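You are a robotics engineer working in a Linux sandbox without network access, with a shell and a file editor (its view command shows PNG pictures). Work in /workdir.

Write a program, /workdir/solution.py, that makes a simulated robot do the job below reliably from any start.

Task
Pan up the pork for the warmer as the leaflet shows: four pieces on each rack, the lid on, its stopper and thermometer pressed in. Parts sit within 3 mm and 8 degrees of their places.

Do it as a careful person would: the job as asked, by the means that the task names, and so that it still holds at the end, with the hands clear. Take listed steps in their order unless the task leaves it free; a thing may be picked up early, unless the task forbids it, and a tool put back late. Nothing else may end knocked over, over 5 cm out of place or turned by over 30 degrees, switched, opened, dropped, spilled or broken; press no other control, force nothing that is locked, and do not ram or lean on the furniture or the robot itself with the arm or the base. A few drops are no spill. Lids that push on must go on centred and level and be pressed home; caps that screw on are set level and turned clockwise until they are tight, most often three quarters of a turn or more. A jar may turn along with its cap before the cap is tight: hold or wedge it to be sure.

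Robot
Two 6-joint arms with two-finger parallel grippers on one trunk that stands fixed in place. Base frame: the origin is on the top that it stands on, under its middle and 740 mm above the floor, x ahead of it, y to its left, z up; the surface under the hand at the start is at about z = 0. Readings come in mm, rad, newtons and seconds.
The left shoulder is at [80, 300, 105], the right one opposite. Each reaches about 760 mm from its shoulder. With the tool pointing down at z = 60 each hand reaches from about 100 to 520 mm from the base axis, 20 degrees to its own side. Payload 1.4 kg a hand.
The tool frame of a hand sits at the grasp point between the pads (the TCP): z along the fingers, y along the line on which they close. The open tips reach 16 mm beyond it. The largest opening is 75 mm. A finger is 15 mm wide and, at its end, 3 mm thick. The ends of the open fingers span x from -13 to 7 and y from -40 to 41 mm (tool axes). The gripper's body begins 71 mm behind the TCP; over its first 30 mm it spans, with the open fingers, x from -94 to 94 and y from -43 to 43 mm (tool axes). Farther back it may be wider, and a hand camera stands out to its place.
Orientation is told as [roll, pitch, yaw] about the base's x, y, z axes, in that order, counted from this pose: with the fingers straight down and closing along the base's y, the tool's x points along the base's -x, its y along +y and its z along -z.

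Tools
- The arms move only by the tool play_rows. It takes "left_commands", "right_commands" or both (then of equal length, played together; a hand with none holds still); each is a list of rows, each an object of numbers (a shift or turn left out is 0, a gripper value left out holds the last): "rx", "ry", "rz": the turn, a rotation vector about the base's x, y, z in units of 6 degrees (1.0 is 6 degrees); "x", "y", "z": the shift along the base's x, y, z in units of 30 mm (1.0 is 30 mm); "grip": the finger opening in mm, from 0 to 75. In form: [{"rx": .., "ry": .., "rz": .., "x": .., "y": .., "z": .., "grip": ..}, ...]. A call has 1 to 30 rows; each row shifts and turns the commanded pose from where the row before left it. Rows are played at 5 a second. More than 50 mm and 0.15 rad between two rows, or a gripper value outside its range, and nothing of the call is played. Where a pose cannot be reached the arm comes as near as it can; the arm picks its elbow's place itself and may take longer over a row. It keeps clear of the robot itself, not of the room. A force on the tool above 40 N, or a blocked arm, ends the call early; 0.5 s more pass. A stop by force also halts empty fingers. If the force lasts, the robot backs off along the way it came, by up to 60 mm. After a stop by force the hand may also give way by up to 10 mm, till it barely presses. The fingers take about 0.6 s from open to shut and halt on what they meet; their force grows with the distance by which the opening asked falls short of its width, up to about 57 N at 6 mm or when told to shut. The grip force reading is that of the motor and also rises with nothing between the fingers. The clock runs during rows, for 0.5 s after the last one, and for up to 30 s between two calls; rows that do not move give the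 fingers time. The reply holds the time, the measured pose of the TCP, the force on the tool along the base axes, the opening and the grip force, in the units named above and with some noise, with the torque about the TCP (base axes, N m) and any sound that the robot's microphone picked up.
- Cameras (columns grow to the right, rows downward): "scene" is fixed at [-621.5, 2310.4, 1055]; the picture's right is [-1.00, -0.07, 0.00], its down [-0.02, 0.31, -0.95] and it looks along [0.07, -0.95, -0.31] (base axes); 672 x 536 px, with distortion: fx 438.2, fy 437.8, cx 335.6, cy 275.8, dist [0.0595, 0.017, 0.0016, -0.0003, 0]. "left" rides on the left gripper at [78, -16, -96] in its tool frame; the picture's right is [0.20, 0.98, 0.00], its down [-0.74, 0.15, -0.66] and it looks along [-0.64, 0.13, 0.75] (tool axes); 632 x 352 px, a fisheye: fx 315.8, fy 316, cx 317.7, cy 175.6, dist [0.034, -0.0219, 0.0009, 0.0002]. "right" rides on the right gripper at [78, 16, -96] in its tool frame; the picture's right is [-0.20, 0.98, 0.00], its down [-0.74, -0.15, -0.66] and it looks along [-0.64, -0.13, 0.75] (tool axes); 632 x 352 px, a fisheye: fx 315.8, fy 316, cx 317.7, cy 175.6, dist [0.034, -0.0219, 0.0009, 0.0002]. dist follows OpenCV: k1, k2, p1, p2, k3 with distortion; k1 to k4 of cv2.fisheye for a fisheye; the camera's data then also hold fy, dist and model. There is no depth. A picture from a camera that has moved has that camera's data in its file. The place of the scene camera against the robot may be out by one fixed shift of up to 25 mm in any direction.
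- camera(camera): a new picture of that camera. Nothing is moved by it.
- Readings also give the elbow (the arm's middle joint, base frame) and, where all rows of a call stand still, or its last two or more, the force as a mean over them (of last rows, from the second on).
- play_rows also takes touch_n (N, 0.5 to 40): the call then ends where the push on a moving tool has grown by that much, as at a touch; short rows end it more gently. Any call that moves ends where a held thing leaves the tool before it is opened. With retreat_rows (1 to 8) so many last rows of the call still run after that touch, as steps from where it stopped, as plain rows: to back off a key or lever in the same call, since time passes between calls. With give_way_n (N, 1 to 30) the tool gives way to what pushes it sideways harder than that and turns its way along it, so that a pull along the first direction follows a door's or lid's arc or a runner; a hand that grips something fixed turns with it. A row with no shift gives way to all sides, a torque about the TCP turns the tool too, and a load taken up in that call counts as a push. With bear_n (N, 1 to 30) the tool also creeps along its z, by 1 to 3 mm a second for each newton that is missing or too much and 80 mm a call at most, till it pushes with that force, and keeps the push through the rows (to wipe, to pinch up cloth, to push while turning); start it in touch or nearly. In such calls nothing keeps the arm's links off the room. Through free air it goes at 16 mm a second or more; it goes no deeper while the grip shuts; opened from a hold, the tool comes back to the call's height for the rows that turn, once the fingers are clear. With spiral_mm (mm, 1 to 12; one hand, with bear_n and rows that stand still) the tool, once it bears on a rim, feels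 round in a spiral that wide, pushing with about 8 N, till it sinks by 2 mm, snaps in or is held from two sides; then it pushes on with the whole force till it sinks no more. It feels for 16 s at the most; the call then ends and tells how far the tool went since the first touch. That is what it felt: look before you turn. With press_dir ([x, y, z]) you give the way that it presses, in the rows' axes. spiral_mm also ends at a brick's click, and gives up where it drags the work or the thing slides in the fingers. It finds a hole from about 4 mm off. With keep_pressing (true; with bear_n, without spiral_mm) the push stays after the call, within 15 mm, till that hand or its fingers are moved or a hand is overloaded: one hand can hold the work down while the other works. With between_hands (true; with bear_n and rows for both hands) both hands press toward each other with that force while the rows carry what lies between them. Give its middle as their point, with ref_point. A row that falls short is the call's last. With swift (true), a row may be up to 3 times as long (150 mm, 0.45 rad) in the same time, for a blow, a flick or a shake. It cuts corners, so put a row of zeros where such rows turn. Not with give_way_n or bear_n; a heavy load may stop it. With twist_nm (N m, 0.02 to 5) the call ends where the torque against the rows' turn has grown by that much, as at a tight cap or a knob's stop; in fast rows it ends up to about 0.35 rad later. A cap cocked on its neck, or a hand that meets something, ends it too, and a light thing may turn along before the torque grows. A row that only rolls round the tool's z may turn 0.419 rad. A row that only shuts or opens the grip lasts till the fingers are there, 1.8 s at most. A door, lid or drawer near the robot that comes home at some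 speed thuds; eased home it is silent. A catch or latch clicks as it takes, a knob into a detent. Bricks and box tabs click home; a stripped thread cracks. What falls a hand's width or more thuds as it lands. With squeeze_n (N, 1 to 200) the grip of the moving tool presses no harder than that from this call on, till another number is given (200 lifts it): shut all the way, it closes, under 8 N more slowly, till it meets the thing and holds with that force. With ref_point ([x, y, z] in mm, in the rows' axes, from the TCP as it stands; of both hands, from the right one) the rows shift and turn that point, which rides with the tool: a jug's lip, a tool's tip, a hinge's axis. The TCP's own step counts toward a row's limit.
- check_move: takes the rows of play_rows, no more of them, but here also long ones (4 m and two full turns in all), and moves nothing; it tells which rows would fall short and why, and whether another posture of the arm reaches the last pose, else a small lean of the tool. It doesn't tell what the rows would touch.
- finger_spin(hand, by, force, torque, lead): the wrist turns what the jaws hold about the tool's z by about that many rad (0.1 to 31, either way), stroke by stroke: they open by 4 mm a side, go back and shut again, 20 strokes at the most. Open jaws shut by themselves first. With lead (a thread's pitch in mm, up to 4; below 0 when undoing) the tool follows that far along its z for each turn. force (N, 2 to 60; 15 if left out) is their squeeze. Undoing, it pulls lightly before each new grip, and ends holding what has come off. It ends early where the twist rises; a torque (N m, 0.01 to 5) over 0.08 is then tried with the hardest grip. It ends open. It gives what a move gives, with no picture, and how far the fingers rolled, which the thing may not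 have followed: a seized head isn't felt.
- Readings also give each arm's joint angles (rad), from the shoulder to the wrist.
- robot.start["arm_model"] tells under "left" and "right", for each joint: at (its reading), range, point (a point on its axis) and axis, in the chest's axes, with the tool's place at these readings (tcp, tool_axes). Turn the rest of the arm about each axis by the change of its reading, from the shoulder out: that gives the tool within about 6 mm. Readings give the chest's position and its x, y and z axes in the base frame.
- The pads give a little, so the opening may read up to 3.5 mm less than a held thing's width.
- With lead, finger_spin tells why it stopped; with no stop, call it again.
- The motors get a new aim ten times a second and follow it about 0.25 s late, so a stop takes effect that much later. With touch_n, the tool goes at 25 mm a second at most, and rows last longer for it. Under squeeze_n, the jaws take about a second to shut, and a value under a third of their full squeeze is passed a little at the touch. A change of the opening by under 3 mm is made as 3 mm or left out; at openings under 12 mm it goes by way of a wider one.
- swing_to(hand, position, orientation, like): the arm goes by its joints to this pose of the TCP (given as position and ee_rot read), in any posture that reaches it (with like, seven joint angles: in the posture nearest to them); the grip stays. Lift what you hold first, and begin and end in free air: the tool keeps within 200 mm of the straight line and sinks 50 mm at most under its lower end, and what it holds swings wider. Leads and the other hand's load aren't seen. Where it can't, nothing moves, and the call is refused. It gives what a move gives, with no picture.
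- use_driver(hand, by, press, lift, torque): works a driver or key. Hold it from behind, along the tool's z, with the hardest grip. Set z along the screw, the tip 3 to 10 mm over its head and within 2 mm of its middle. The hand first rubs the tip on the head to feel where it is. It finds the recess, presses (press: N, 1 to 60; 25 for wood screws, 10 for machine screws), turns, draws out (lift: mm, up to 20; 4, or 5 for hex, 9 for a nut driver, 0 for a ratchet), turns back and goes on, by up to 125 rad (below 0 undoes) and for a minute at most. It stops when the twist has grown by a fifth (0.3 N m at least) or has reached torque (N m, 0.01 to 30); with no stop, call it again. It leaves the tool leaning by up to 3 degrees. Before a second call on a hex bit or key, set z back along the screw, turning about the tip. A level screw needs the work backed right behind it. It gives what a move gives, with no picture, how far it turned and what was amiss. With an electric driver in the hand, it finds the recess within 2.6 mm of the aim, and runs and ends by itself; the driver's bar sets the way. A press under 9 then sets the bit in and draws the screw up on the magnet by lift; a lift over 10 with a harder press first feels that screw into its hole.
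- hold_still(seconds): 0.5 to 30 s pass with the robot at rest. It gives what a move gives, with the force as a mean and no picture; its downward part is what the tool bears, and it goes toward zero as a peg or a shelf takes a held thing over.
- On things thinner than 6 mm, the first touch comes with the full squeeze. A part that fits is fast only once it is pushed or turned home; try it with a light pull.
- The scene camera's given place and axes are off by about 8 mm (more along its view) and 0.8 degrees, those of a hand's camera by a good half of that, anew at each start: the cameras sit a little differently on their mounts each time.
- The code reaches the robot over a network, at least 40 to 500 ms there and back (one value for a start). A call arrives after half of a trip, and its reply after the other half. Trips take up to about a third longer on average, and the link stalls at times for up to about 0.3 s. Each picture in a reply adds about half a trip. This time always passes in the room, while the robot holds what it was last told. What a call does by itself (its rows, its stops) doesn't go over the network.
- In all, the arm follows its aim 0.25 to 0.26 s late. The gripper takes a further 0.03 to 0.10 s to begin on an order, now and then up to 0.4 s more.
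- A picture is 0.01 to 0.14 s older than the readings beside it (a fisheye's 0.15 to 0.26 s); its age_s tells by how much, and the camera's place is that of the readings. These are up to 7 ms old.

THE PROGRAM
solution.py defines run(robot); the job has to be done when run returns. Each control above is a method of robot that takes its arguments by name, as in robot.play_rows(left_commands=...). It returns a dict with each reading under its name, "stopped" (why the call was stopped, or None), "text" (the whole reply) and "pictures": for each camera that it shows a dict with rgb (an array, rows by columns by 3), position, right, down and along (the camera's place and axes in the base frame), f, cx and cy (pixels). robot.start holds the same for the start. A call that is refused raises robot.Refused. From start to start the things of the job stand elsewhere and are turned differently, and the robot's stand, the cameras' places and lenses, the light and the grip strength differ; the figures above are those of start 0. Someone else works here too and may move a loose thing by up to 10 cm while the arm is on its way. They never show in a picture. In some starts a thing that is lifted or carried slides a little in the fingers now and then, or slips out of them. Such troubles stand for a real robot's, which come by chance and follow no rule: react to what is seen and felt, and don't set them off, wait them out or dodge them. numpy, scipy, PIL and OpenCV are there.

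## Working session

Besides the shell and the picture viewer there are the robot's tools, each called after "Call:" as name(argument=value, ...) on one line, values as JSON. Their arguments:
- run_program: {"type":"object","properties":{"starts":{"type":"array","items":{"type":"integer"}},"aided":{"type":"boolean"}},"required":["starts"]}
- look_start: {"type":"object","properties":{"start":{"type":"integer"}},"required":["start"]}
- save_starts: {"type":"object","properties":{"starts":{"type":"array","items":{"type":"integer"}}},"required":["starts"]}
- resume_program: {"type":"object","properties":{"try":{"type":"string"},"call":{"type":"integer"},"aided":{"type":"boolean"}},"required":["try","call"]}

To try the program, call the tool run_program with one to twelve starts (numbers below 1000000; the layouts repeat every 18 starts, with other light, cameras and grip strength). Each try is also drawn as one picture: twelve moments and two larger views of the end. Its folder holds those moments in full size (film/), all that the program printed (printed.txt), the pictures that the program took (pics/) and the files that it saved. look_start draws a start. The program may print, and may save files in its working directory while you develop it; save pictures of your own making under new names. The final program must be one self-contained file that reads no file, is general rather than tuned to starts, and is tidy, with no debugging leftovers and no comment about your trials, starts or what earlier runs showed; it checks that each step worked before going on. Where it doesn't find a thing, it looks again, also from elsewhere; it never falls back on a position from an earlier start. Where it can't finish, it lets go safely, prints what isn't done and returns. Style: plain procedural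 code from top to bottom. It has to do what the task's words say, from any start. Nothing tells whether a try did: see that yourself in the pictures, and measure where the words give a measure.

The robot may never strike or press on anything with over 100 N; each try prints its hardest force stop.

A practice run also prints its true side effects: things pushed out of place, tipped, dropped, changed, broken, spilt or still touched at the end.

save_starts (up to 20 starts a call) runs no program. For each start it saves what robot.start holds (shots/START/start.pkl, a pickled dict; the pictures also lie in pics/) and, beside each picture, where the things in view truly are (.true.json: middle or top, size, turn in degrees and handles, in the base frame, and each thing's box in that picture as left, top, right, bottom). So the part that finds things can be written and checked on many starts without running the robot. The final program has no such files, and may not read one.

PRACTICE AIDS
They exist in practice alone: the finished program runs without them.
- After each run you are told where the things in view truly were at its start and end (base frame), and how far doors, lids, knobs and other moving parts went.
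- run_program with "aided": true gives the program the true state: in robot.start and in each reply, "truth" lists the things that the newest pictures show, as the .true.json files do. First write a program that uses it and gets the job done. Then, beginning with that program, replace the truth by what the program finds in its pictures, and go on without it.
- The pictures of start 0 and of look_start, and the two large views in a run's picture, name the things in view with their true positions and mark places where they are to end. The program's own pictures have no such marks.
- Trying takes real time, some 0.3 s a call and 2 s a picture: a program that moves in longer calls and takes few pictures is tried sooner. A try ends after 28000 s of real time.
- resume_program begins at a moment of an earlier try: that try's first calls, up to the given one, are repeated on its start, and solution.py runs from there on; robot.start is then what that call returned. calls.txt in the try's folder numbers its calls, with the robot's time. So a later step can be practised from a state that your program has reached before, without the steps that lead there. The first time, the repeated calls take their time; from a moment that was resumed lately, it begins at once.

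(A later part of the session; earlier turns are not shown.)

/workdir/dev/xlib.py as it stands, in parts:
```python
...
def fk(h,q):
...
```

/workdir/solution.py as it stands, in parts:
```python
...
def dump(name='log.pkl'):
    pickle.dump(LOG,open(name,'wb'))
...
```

```bash
mkdir -p /workdir/src; cd /workdir; cat > src/a_base.py <<'E'
"""Pan up the pork: two racks with four pieces each, then the lid, its stopper and its thermometer.

Lengths are in mm and poses are 4 x 4 matrices in the frame of the table.  The hand cameras fit
models of the parts; one Kalman filter holds the poses of the parts and the errors of both arms.
"""
from types import SimpleNamespace as Record

import cv2
import numpy as np
from scipy.spatial.transform import Rotation

# ------------------------------------------------------------------ poses

UP = np.array([0.0, 0.0, 1.0])
DEG = np.pi / 180


def shift(x=0.0, y=0.0, z=0.0):
    pose = np.eye(4)
    pose[:3, 3] = x, y, z
    return pose


def turn(axis, angle):
    """Rotation about axis 0, 1 or 2; an array of angles gives a stack of poses."""
    angle = np.asarray(angle, float)
    pose = np.zeros(angle.shape + (4, 4))
    i, j = (axis + 1) % 3, (axis + 2) % 3
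    pose[..., axis, axis] = pose[..., 3, 3] = 1
    pose[..., i, i] = pose[..., j, j] = np.cos(angle)
    pose[..., j, i] = np.sin(angle)
    pose[..., i, j] = -np.sin(angle)
    return pose


def inverse(pose):
    return np.linalg.inv(pose)


def carry(pose, points):
    return points @ np.swapaxes(pose[..., :3, :3], -1, -2) + pose[..., None, :3, 3]


def nudge(pose, step):
    """Shift a pose by step[:3] and turn it about its own origin by the rotation vector step[3:]."""
    moved = pose.copy()
    moved[:3, :3] = cv2.Rodrigues(np.array(step[3:], float))[0] @ pose[:3, :3]
    moved[:3, 3] += step[:3]
    return moved


def difference(pose, origin):
    """The step that nudges origin to pose."""
    rotation = Rotation.from_matrix(pose[:3, :3] @ origin[:3, :3].T)
    return np.r_[pose[:3, 3] - origin[:3, 3], rotation.as_rotvec()]


def heading(pose):
    return np.arctan2(pose[1, 0], pose[0, 0])


def length(vectors):
    return np.sqrt(np.sum(np.square(vectors), axis=-1))


def unit(vectors):
    return vectors / (length(vectors)[..., None] + 1e-9)


# ------------------------------------------------------------------ arms

SIDE = {"left": 1.0, "right": -1.0}
JOINT_LOW = np.array([-2.583, -1.536, 0.40, -1.536, 0.25, -2.059])
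JOINT_HIGH = np.array([3.019, 2.059, 3.054, 1.536, 2.89, 2.059])
UPPER_ARM, FOREARM, ELBOW_BEND = 264.0, np.hypot(60, 245), np.arctan2(60, 245)
TCP_FROM_WRIST = np.array([44.0, 0.0, 166.3])
FINGERS_DOWN = turn(1, np.pi)


def mount(hand):
    return shift(60, 300 * SIDE[hand], 105)


def links(hand, joints):
    """Frames of the six links and of the tool, for one set of joint angles or a stack of them."""
    side, q = SIDE[hand], np.moveaxis(np.asarray(joints, float), -1, 0)
    frames = [mount(hand) @ turn(2, -side * q[0])]
    for step in (shift(20) @ turn(1, q[1]), shift(z=UPPER_ARM) @ turn(1, q[2]),
                 shift(-60, 0, 245) @ turn(1, q[3]), shift(z=74) @ turn(0, side * (np.pi / 2 - q[4])),
                 turn(2, -side * q[5]), shift(*TCP_FROM_WRIST)):
        frames.append(frames[-1] @ step)
    return np.stack(frames, -3)


def solve_joints(hand, tool):
    """Joint angles for tool poses; NaN where the wrist is out of reach."""
    side = SIDE[hand]
    wrist = tool[..., :3, 3] - tool[..., :3, :3] @ TCP_FROM_WRIST - mount(hand)[:3, 3]
    azimuth = np.arctan2(wrist[..., 1], wrist[..., 0])
    local = turn(2, -azimuth) @ tool
    pitch = np.arctan2(local[..., 0, 2], local[..., 2, 2]) % (2 * np.pi)
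    swing = np.arcsin(np.clip(-local[..., 1, 2], -1, 1))
    rest = turn(0, -swing) @ turn(1, -pitch) @ local
    out = np.hypot(wrist[..., 0], wrist[..., 1]) - 20 - 74 * np.sin(pitch)
    rise = wrist[..., 2] - 74 * np.cos(pitch)
    cosine = (out ** 2 + rise ** 2 - UPPER_ARM ** 2 - FOREARM ** 2) / (2 * UPPER_ARM * FOREARM)
    bend = np.arccos(np.where(np.abs(cosine) < 1, cosine, np.nan))
    shoulder = np.arctan2(out, rise) - np.arctan2(FOREARM * np.sin(bend), UPPER_ARM + FOREARM * np.cos(bend))
    elbow = bend + ELBOW_BEND
    return np.stack([-side * azimuth, shoulder, elbow, pitch - shoulder - elbow, np.pi / 2 - side * swing,
                     -side * np.arctan2(rest[..., 1, 0], rest[..., 0, 0])], -1)


def joint_room(joints):
    """Angle left to the nearest joint limit; negative where there is no solution."""
    return np.nan_to_num(np.minimum(joints - JOINT_LOW, JOINT_HIGH - joints).min(-1), nan=-1.0)


def joint_axes(hand, frames):
    side = SIDE[hand]
    return np.stack([frames[..., link, :3, axis] * sign for link, (axis, sign) in
                     enumerate([(2, -side), (1, 1), (1, 1), (1, 1), (0, -side), (2, -side)])], -2)


def weight_torques(hand, frames, load=0.0):
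    """Torque in N m that the arm's own weight and a load in kg put on each joint."""
    origins = frames[..., :3, 3]
    along = frames[..., 6, :3, 2]
    masses = [(1, 1.47, (origins[..., 1, :] + origins[..., 2, :]) / 2),
              (2, 0.98, (origins[..., 2, :] + origins[..., 3, :]) / 2),
              (3, 0.46, (origins[..., 3, :] + origins[..., 4, :]) / 2),
              (4, 0.35, origins[..., 4, :] + 10 * along),
              (5, 0.60, origins[..., 4, :] + 80 * along), (5, load, origins[..., 6, :])]
    axes, torques = joint_axes(hand, frames), np.zeros(frames.shape[:-3] + (6,))
    for link, mass, centre in masses:
        lever = centre[..., None, :] - origins[..., :link + 1, :]
        torques[..., :link + 1] += 9.81e-3 * mass * (lever[..., 0] * axes[..., :link + 1, 1]
                                                     - lever[..., 1] * axes[..., :link + 1, 0])
    return torques


def scan_pose(hand, azimuth, radius, height, lean, roll):
    """A tool pose in polar terms about the arm's base; angles in degrees, positive to its own side."""
    side = SIDE[hand]
    return (mount(hand) @ turn(2, side * azimuth * DEG) @ shift(radius, 0, height - 105)
            @ turn(1, -lean * DEG) @ turn(2, side * roll * DEG) @ FINGERS_DOWN)


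# ------------------------------------------------------------------ cameras

FOCAL, CENTRE = np.array([315.8, 316.0]), np.array([317.7, 175.6])
DISTORTION = (0.034, -0.0219, 0.0009, 0.0002)
WIDTH, HEIGHT = 632, 352


def camera_mount(hand):
    side = SIDE[hand]
    axes = [[0.2028 * side, 0.9792, 0], [-0.7386, 0.1529 * side, -0.6566], [-0.643, 0.1332 * side, 0.7542]]
    pose = shift(78, -16.2 * side, -96.3)
    pose[:3, :3] = Rotation.from_matrix(np.transpose(axes)).as_matrix()
    return pose


def project(points):
    """Pixels of points given in the frame of a hand camera."""
    radius = np.hypot(points[..., 0], points[..., 1]) + 1e-9
    angle = np.minimum(np.arctan2(radius, points[..., 2]), 1.5)
    bent = angle * np.polyval(DISTORTION[::-1] + (1.0,), angle ** 2)
    return CENTRE + FOCAL * points[..., :2] * (bent / radius)[..., None]


E
cat > dev/sv.py <<'E'
import sys,itertools
exec(open('src/a_base.py').read())
np.set_printoptions(precision=2,suppress=True,linewidth=200)
sys.path.insert(0,'dev');import xlib,data
q=np.array([.3,.2,1.2,.9,1.2,.5])
for h in SIDE:
    F=links(h,q);print(F[6,:3,3]-xlib.fk(h,q)[0],solve_joints(h,F[6])-q,weight_torques(h,F),data.torques(h,q))
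def mask(h,w):
    m=np.ones((352,632),np.uint8);Ci=inverse(camera_mount(h))
    for s in(1,-1):
        P=np.array([(7,0,16),(-4,0,16),(7,7,-14),(7,25,-54),(7,25,-70),(7,0,-70),(-55,0,-70),(-55,25,-70)],float);P[:,1]=s*(P[:,1]+w/2)
        cv2.fillConvexPoly(m,cv2.convexHull(project(carry(Ci,P)).astype(np.int32)),0)
    m[290:,140:490]=0
    return cv2.erode(m,np.ones((21,21)),borderValue=0)
area={'left':lambda x,y:(y>-180)&(y<820)&(x>np.where(y>420,-30,90))&(x<np.where(y>400,600,760)),'right':lambda x,y:(y<np.where(x<400,330,140))&(y>-660)&(x>80)&(x<750)}
for h in SIDE:
    gx,gy=np.meshgrid(np.arange(-30,770,25.),np.arange(-700,850,25.));k=area[h](gx,gy);G=np.c_[gx[k],gy[k],gx[k]*0+35]
    G=G[np.hypot(G[:,0]-60,G[:,1]-300*SIDE[h])>90]
    M={w:mask(h,w) for w in(0,75)};C=[];S=[];I=[]
    for c in itertools.product(range(-75,91,15),range(300,651,50),(270,300,330,360),(30,40,50,60,70),(-60,-30,0,30,60)):
        T=scan_pose(h,*c);q=solve_joints(h,T)
        if joint_room(q)<.1: continue
        cam=T@camera_mount(h)
        if T[0,3]>640 or abs(T[1,3])>750 or (T[0,3]>540 and T[1,3]>100 and c[2]<330) or T[1,3]*SIDE[h]<-100 or T[0,3]<100 or cam[2,3]<260: continue
        if np.hypot(*cam[:2,3])<220: continue
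        X=carry(inverse(cam),G);u=project(X).round().astype(int);ok=(u[:,0]>=0)&(u[:,0]<632)&(u[:,1]>=0)&(u[:,1]<352)
        d=length(X);cs=(cam[2,3]-35)/d
        F=links(h,q);ax=joint_axes(h,F);tgt=cam[:3,3]+cam[:3,2]*330
        J=np.vstack([np.cross(ax,tgt-F[:6,:3,3]).T/3,ax.T*57/1.]);J=np.hstack([J,np.vstack([np.cross(np.eye(3),tgt).T/3,np.eye(3)*57]),np.vstack([np.eye(3)*100,np.zeros((3,3))])])
        for w in M:
            v=ok.copy();v[ok]=M[w][u[ok,1],u[ok,0]]>0
            C.append(c+(w,));S.append((v*np.clip((cs-.5)/.35,0,1)*np.clip(380/d,0,1)).astype(np.float32));I.append((J.T@J).astype(np.float32))
    S=np.array(S);I=np.array(I);print(h,S.shape)
    n=8;sel=list(np.random.default_rng(0).integers(0,len(S),n))
    for it in range(5):
        for j in range(n):
            o=[s for i,s in enumerate(sel) if i!=j]
            sc=(1-np.exp(-(S[o].sum(0)+S)/1.0)).mean(1)+.004*np.linalg.slogdet(I[o].sum(0)+I+np.eye(12)*400)[1];sel[j]=int(sc.argmax())
    cov=S[sel].sum(0);print(np.percentile(cov,[0,2,10,50,90]),G[np.argsort(cov)[:6],:2].tolist())
    print(sorted(C[s] for s in sel))
E
time python3 dev/sv.py
```

```text
[-0. -0.  0.] [ 0. -0.  0. -0.  0.  0.] [ 0.    6.91  5.3   0.99  0.12 -0.  ] [ 0.    6.9   5.29  0.98  0.13 -0.01]
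[-0.  0.  0.] [ 0. -0.  0. -0.  0.  0.] [ 0.    6.91  5.3   0.99  0.12 -0.  ] [ 0.    6.9   5.29  0.98  0.13 -0.01]
left (6096, 1033)
[0.   0.   0.22 0.96 1.96] [[170.0, 200.0], [245.0, 200.0], [195.0, 200.0], [220.0, 200.0], [120.0, 200.0], [145.0, 200.0]]
[(-45, 350, 270, 30, -60, 0), (-45, 400, 330, 40, 60, 0), (-30, 300, 330, 40, 60, 0), (-30, 350, 270, 30, -60, 0), (-30, 400, 330, 40, 60, 0), (0, 300, 330, 40, 60, 0), (30, 300, 330, 40, 60, 0), (45, 300, 270, 30, 60, 0)]
right (6414, 953)
[0.   0.   0.14 0.99 2.08] [[120.0, -150.0], [145.0, -150.0], [170.0, -150.0], [195.0, -150.0], [95.0, -150.0], [170.0, -275.0]]
[(-45, 400, 270, 30, -60, 0), (-45, 400, 330, 40, 60, 0), (-45, 450, 360, 50, 60, 0), (-30, 300, 270, 30, -60, 0), (-30, 300, 330, 40, 60, 0), (-15, 400, 330, 40, 60, 0), (15, 350, 270, 30, 60, 0), (30, 300, 270, 30, 60, 0)]
real	0m5.581s
user	0m5.438s
sys	0m0.268s
```

```bash
cd /workdir; sed -i 's/range(-75,91,15),range(300,651,50),(270,300,330,360),(30,40,50,60,70),(-60,-30,0,30,60)/range(-75,91,15),range(200,651,50),(280,320,360,400,440),(30,40,50,60,70,80),(-90,-60,-30,0,30,60,90)/; s/(1-np.exp(-(S\[o\].sum(0)+S)\/1.0)).mean(1)+.004/np.log(np.minimum(S[o].sum(0)+S,2.5)+.15).mean(1)+.012/; s/n=8;/n=9;/; s/if np.hypot(\*cam\[:2,3\])<220/if np.hypot(*cam[:2,3])<200 or np.hypot(*T[:2,3])<200 or cam[2,2]>-.75/' dev/sv.py; time python3 dev/sv.py
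```

```text
[-0. -0.  0.] [ 0. -0.  0. -0.  0.  0.] [ 0.    6.91  5.3   0.99  0.12 -0.  ] [ 0.    6.9   5.29  0.98  0.13 -0.01]
[-0.  0.  0.] [ 0. -0.  0. -0.  0.  0.] [ 0.    6.91  5.3   0.99  0.12 -0.  ] [ 0.    6.9   5.29  0.98  0.13 -0.01]
left (0,)Traceback (most recent call last):
  File "/workdir/dev/sv.py", line 34, in <module>
    n=9;sel=list(np.random.default_rng(0).integers(0,len(S),n))
                 ~~~~~~~~~~~~~~~~~~~~~~~~~~~~~~~~~^^^^^^^^^^^^
  File "numpy/random/_generator.pyx", line 677, in numpy.random._generator.Generator.integers
  File "numpy/random/_bounded_integers.pyx", line 1334, in numpy.random._bounded_integers._rand_int64
ValueError: high <= 0

real	0m2.889s
user	0m3.069s
sys	0m0.020s
```

```bash
cd /workdir; cat > dev/sv.py <<'E'
import sys,itertools
exec(open('src/a_base.py').read())
np.set_printoptions(precision=2,suppress=True,linewidth=200)
def mask(h,w):
    m=np.ones((352,632),np.uint8);Ci=inverse(camera_mount(h))
    for s in(1,-1):
        P=np.array([(7,0,16),(-4,0,16),(7,7,-14),(7,25,-54),(7,25,-70),(7,0,-70),(-55,0,-70),(-55,25,-70)],float);P[:,1]=s*(P[:,1]+w/2)
        cv2.fillConvexPoly(m,cv2.convexHull(project(carry(Ci,P)).astype(np.int32)),0)
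    m[290:,140:490]=0
    return cv2.erode(m,np.ones((21,21)),borderValue=0)
area={'left':lambda x,y:(y>-150)&(y<820)&(x>np.where(y>420,-30,90))&(x<np.where(y>400,600,760)),'right':lambda x,y:(y<np.where(x<400,330,140))&(y>-660)&(x>80)&(x<750)}
rng=np.random.default_rng(0)
for h in SIDE:
    gx,gy=np.meshgrid(np.arange(-30,770,30.),np.arange(-700,850,30.));k=area[h](gx,gy);G=np.c_[gx[k],gy[k],gx[k]*0+35]
    G=G[np.hypot(G[:,0]-60,G[:,1]-300*SIDE[h])>90]
    M={w:mask(h,w) for w in(0,75)};C=[];S=[];I=[]
    Q=rng.uniform([-1.5,-.7,.6,.5,.6,-1.95],[1.5,1,2,1.44,2.6,1.95],(400000,6)).round(1);F=links(h,Q);T=F[:,6];cam=T@camera_mount(h)
    pts=carry(T,np.array([[0,0,16],[90,0,-96],[-94,0,-90],[0,60,-60],[0,-60,-60],[-44,0,-166.]]))
    ok=(joint_room(Q)>.1)&(pts[...,2].min(1)>240)&(pts[...,0].max(1)<620)&(np.abs(pts[...,1]).max(1)<750)&((pts[...,1]*SIDE[h]).min(1)>-80)&(np.hypot(pts[...,0],pts[...,1]).min(1)>190)&(pts[...,0].min(1)>40)&(cam[:,2,2]<-.6)
    ok&=~((pts[...,0]>520)&(pts[...,1]>100)&(pts[...,2]<320)).any(1)
    print(ok.sum())
    for i in np.flatnonzero(ok)[:9000]:
        c=cam[i];X=carry(inverse(c),G);u=project(X).round().astype(int);ok=(u[:,0]>=0)&(u[:,0]<632)&(u[:,1]>=0)&(u[:,1]<352)
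        d=length(X);cs=(c[2,3]-35)/d
        ax=joint_axes(h,F[i]);tgt=c[:3,3]+c[:3,2]*330
        J=np.vstack([np.cross(ax,tgt-F[i,:6,:3,3]).T/3,ax.T*57/1.]);J=np.hstack([J,np.vstack([np.cross(np.eye(3),tgt).T/3,np.eye(3)*57]),np.vstack([np.eye(3)*100,np.zeros((3,3))])])
        for w in M:
            v=ok.copy();v[ok]=M[w][u[ok,1],u[ok,0]]>0
            C.append(tuple(Q[i].tolist())+(w,round(c[2,3]),round(c[2,2],2).item()));S.append((v*np.clip((cs-.5)/.35,0,1)*np.clip(420/d,0,1)).astype(np.float32));I.append((J.T@J))
    S=np.array(S);I=np.array(I);print(h,S.shape)
    n=8;sel=list(rng.integers(0,len(S),n))
    for it in range(5):
        for j in range(n):
            o=[s for i,s in enumerate(sel) if i!=j]
            sc=np.log(np.minimum(S[o].sum(0)+S,2.5)+.15).mean(1)+.03*np.linalg.slogdet(I[o].sum(0)+I+np.eye(12)*400)[1];sel[j]=int(sc.argmax())
    cov=S[sel].sum(0);print(np.percentile(cov,[0,2,10,50,90]),G[np.argsort(cov)[:6],:2].tolist())
    for s in sorted(C[s] for s in sel): print(s)
E
time python3 dev/sv.py
```

```text
9189
left (18000, 668)
[0.46 0.71 1.34 2.47 3.18] [[720.0, 380.0], [720.0, 350.0], [720.0, 320.0], [690.0, 380.0], [690.0, 350.0], [570.0, 800.0]]
(-1.5, -0.2, 0.9, 1.4, 1.4, 1.9, 0, 574, -0.71)
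(-1.5, -0.2, 1.5, 1.4, 0.8, 1.9, 0, 468, -0.99)
(-0.6, -0.2, 1.7, 1.3, 0.7, 1.7, 0, 425, -0.98)
(-0.4, -0.0, 1.6, 1.2, 2.4, -1.9, 0, 399, -0.96)
(0.3, 0.3, 1.0, 1.4, 1.0, 1.9, 0, 438, -0.99)
(0.7, 0.1, 1.4, 1.3, 2.4, -1.9, 0, 423, -0.96)
(0.9, 0.3, 0.6, 1.3, 2.0, -1.9, 0, 525, -0.63)
(1.2, -0.6, 2.0, 1.4, 2.6, -1.9, 0, 425, -0.92)
9852
right (18000, 639)
[0.62 0.99 1.66 2.43 3.22] [[90.0, 320.0], [120.0, 320.0], [150.0, 320.0], [90.0, 290.0], [180.0, 320.0], [120.0, 290.0]]
(-1.5, -0.6, 1.4, 1.4, 1.1, 1.7, 0, 514, -0.73)
(-1.4, -0.6, 1.5, 1.4, 0.7, 1.9, 75, 540, -0.86)
(-0.7, -0.1, 1.6, 1.4, 0.7, 1.6, 0, 424, -0.98)
(-0.3, 0.0, 1.2, 1.4, 0.7, 1.9, 0, 512, -0.96)
(-0.1, 0.2, 1.2, 1.4, 2.2, -1.8, 0, 413, -0.94)
(0.4, 0.2, 0.6, 1.4, 1.1, 1.9, 75, 571, -0.82)
(0.8, 0.2, 0.6, 1.4, 1.4, 1.9, 75, 549, -0.76)
(1.1, -0.0, 1.7, 1.4, 2.6, -1.9, 0, 391, -0.95)
real	0m10.738s
user	0m8.788s
sys	0m2.145s
```

```bash
cd /workdir; cat > dev/sv2.py <<'E'
exec(open('dev/sv.py').read().split('rng=')[0])
rng=np.random.default_rng(0)
Q=rng.uniform([-1.5,-.7,.7,.8,.6,-1.95],[1.5,1,2,1.44,2.6,1.95],(400000,6)).round(1);Q=Q[np.abs(Q[:,5])>1]
ok=joint_room(Q)>.1
for h in SIDE:
    F=links(h,Q);T=F[:,6];cam=T@camera_mount(h)
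    pts=carry(T,np.array([[0,0,16],[90,0,-96],[-94,0,-90],[0,60,-60],[0,-60,-60],[-44,0,-166.]]))
    ok&=(pts[...,2].min(1)>250)&(pts[...,0].max(1)<600)&(np.abs(pts[...,1]).max(1)<750)&((pts[...,1]*SIDE[h]).min(1)>-60)&(np.hypot(pts[...,0],pts[...,1]).min(1)>200)&(pts[...,0].min(1)>40)&(cam[:,2,2]<-.75)&(cam[:,2,3]<480)
    ok&=~((pts[...,0]>520)&(pts[...,1]>100)&(pts[...,2]<320)).any(1)
Q=Q[ok][:7000];print(len(Q));S={};I={}
for h in SIDE:
    gx,gy=np.meshgrid(np.arange(-30,770,30.),np.arange(-700,850,30.));k=area[h](gx,gy);G=np.c_[gx[k],gy[k],gx[k]*0+35]
    G=G[np.hypot(G[:,0]-60,G[:,1]-300*SIDE[h])>90];F=links(h,Q);cam=F[:,6]@camera_mount(h)
    M={w:mask(h,w) for w in(0,75)};S[h]={0:[],75:[]};I[h]=[]
    for i in range(len(Q)):
        c=cam[i];X=carry(inverse(c),G);u=project(X).round().astype(int);ok=(u[:,0]>=0)&(u[:,0]<632)&(u[:,1]>=0)&(u[:,1]<352)
        d=length(X);cs=(c[2,3]-35)/d
        ax=joint_axes(h,F[i]);tgt=c[:3,3]+c[:3,2]*330
        J=np.vstack([np.cross(ax,tgt-F[i,:6,:3,3]).T/3,ax.T*57/1.]);J=np.hstack([J,np.vstack([np.cross(np.eye(3),tgt).T/3,np.eye(3)*57]),np.vstack([np.eye(3)*100,np.zeros((3,3))])]);I[h].append(J.T@J)
        for w in M:
            v=ok.copy();v[ok]=M[w][u[ok,1],u[ok,0]]>0
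            S[h][w].append((v*np.clip((cs-.5)/.35,0,1)*np.clip(420/d,0,1)).astype(np.float32))
    S[h]={w:np.array(s) for w,s in S[h].items()};I[h]=np.array(I[h])
W=[0,0,0,0,0,75,75,75];sel=list(rng.integers(0,len(Q),len(W)))
for it in range(5):
    for j in range(len(W)):
        o=[i for i in range(len(W)) if i!=j]
        sc=sum(np.log(np.minimum(sum(S[h][W[i]][sel[i]] for i in o)+S[h][W[j]],2.5)+.15).mean(1)+.03*np.linalg.slogdet(sum(I[h][sel[i]] for i in o)+I[h]+np.eye(12)*400)[1] for h in SIDE);sel[j]=int(sc.argmax())
for h in SIDE: print(np.percentile(sum(S[h][w][s] for w,s in zip(W,sel)),[0,2,10,50,90]))
for s,w in sorted(zip(sel,W),key=lambda a:(Q[a[0],5]>0,Q[a[0],0])):
    c=links('left',Q[s])[6]@camera_mount('left');print(tuple(Q[s].tolist()),w,c[:3,3],c[:3,2])
E
time python3 dev/sv2.py
```

```text
4377
[0.   0.58 1.32 2.33 3.3 ]
[0.36 0.64 1.33 2.39 3.31]
(0.2, -0.2, 1.7, 1.4, 2.5, -1.9) 0 [316.49 378.92 428.04] [ 0.19  0.18 -0.96]
(1.2, -0.6, 2.0, 1.4, 2.6, -1.9) 0 [219.96 225.79 425.45] [ 0.38 -0.11 -0.92]
(-1.4, -0.2, 1.4, 1.4, 1.2, 1.9) 75 [232.5  546.55 451.58] [-0.22  0.22 -0.95]
(-1.3, 0.5, 0.7, 1.4, 0.8, 1.9) 75 [296.74 674.89 468.97] [ 0.17  0.16 -0.97]
(-0.7, 0.0, 1.4, 1.3, 0.6, 1.9) 0 [374.71 408.18 472.78] [ 0.26 -0.18 -0.95]
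(-0.5, -0.4, 1.8, 1.4, 0.7, 1.9) 75 [305.49 292.2  434.49] [ 0.1  -0.19 -0.98]
(0.3, 0.4, 0.8, 1.4, 1.1, 1.9) 0 [423.68  51.45 447.07] [ 0.23  0.1  -0.97]
(0.3, 0.1, 1.3, 1.2, 0.7, 1.9) 0 [350.37  79.82 466.86] [ 0.12 -0.26 -0.96]
real	0m4.059s
user	0m3.679s
sys	0m0.555s
```

```bash
cd /workdir; python3 - <<'E'
s=open('src/a_base.py').read()
a=s.index('def scan_pose');b=s.index('# ------------------------------------------------------------------ cameras')
open('src/a_base.py','w').write(s[:a]+s[b:])
E
cat > dev/shim.py <<'E'


# ---- development shim
import pickle as _pk, time as _tm
class _Proxy:
    def __init__(s, robot):
        s._r = robot; s.start = robot.start; s.Refused = robot.Refused; s.n = 0; s.truth = {}
        s.f = open('log.pkl', 'wb'); s._put('start', {}, robot.start)
    def _put(s, name, args, r):
        d = {k: v for k, v in r.items() if k != 'pictures'}
        d['pictures'] = {h: {k: v for k, v in p.items() if k != 'rgb'} for h, p in r.get('pictures', {}).items()}
        if 'truth' in r: s.last_truth = r['truth']
        _pk.dump((s.n, name, args, d), s.f); s.f.flush()
    def __getattr__(s, name):
        def call(**k):
            s.n += 1
            try: r = getattr(s._r, name)(**k)
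            except s.Refused as e:
                print('REFUSED', s.n, name, e); raise
            s._put(name, k, r); return r
        return call
_run = run
def run(robot):
    np.set_printoptions(precision=2, suppress=True, linewidth=200)
    t = _tm.time()
    _run(_Proxy(robot))
    print('real %.0f s, cpu %.0f s' % (_tm.time() - t, _tm.process_time()))
E
cat > dev/e4.py <<'E'
ROW_UNIT = np.array([30, 30, 30, 6 * DEG, 6 * DEG, 6 * DEG])
SURVEY = [((-1.4, -0.2, 1.4, 1.4, 1.2, 1.9), 75), ((-1.3, 0.5, 0.7, 1.4, 0.8, 1.9), 75),
          ((-0.5, -0.4, 1.8, 1.4, 0.7, 1.9), 75), ((-0.7, 0.0, 1.4, 1.3, 0.6, 1.9), 0),
          ((0.3, 0.4, 0.8, 1.4, 1.1, 1.9), 0), ((0.3, 0.1, 1.3, 1.2, 0.7, 1.9), 0),
          ((0.3, -0.3, 1.75, 1.4, 1.57, 0.0), 75), ((1.2, -0.6, 2.0, 1.4, 2.6, -1.9), 0),
          ((0.2, -0.2, 1.7, 1.4, 2.5, -1.9), 0), ((-0.6, -0.1, 1.5, 1.4, 2.2, -1.5), 75)]
def go(robot, st, h, q, grip):
    q0 = np.delete(st[0][h + '_joint angles'], 2)
    path = np.linspace(q0, q, 60); T = links(h, path)[:, 6]
    d = np.array([difference(b, a) for a, b in zip(T, T[1:])])
    cost = np.r_[0, np.cumsum(np.maximum(length(d[:, :3]) / 46, length(d[:, 3:]) / .14))]
    n = int(np.ceil(cost[-1] + 1)); wts = np.ones(n); wts[0] = wts[-1] = .5
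    at = np.r_[0, np.cumsum(wts)] / wts.sum() * cost[-1]
    T = links(h, np.stack([np.interp(at, cost, path[:, j]) for j in range(6)], 1))[:, 6]
    rows = [dict(zip(('x', 'y', 'z', 'rx', 'ry', 'rz'), map(float, difference(b, a) / ROW_UNIT)), grip=grip) for a, b in zip(T, T[1:])] + [{'x': 0.0}]
    for i in range(0, len(rows), 30): st[0] = robot.play_rows(**{h + '_commands': rows[i:i + 30]})
    q1 = np.delete(st[0][h + '_joint angles'], 2)
    return q1
def run(robot):
    st = [robot.start]
    for h in SIDE:
        q = np.delete(st[0][h + '_joint angles'], 2)
        go(robot, st, h, (q[0], -0.2, 1.5, 1.4, 1.57, 0), 75)
    for h in ('right', 'left'):
        for q, g in SURVEY:
            q1 = go(robot, st, h, q, g); s = st[0]['stopped']
            p = robot.camera(camera=h)['pictures'][h]
            st[0] = robot.hold_still(seconds=0.5); q2 = np.delete(st[0][h + '_joint angles'], 2)
            c = links(h, q1)[6] @ camera_mount(h)
            open('mv.txt', 'a').write(f"{h} {(q1 - q) * 1000} {(q2 - q1) * 1000} {(p['along'] - c[:3, 2]) * 1000} {s} {st[0]['clock']}\n")
        go(robot, st, h, (-1.3, -0.3, 1.5, 1.4, 1.57, 0), 75)
E
cat src/a_base.py dev/e4.py dev/shim.py > solution.py
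```

```text
(no output)
```

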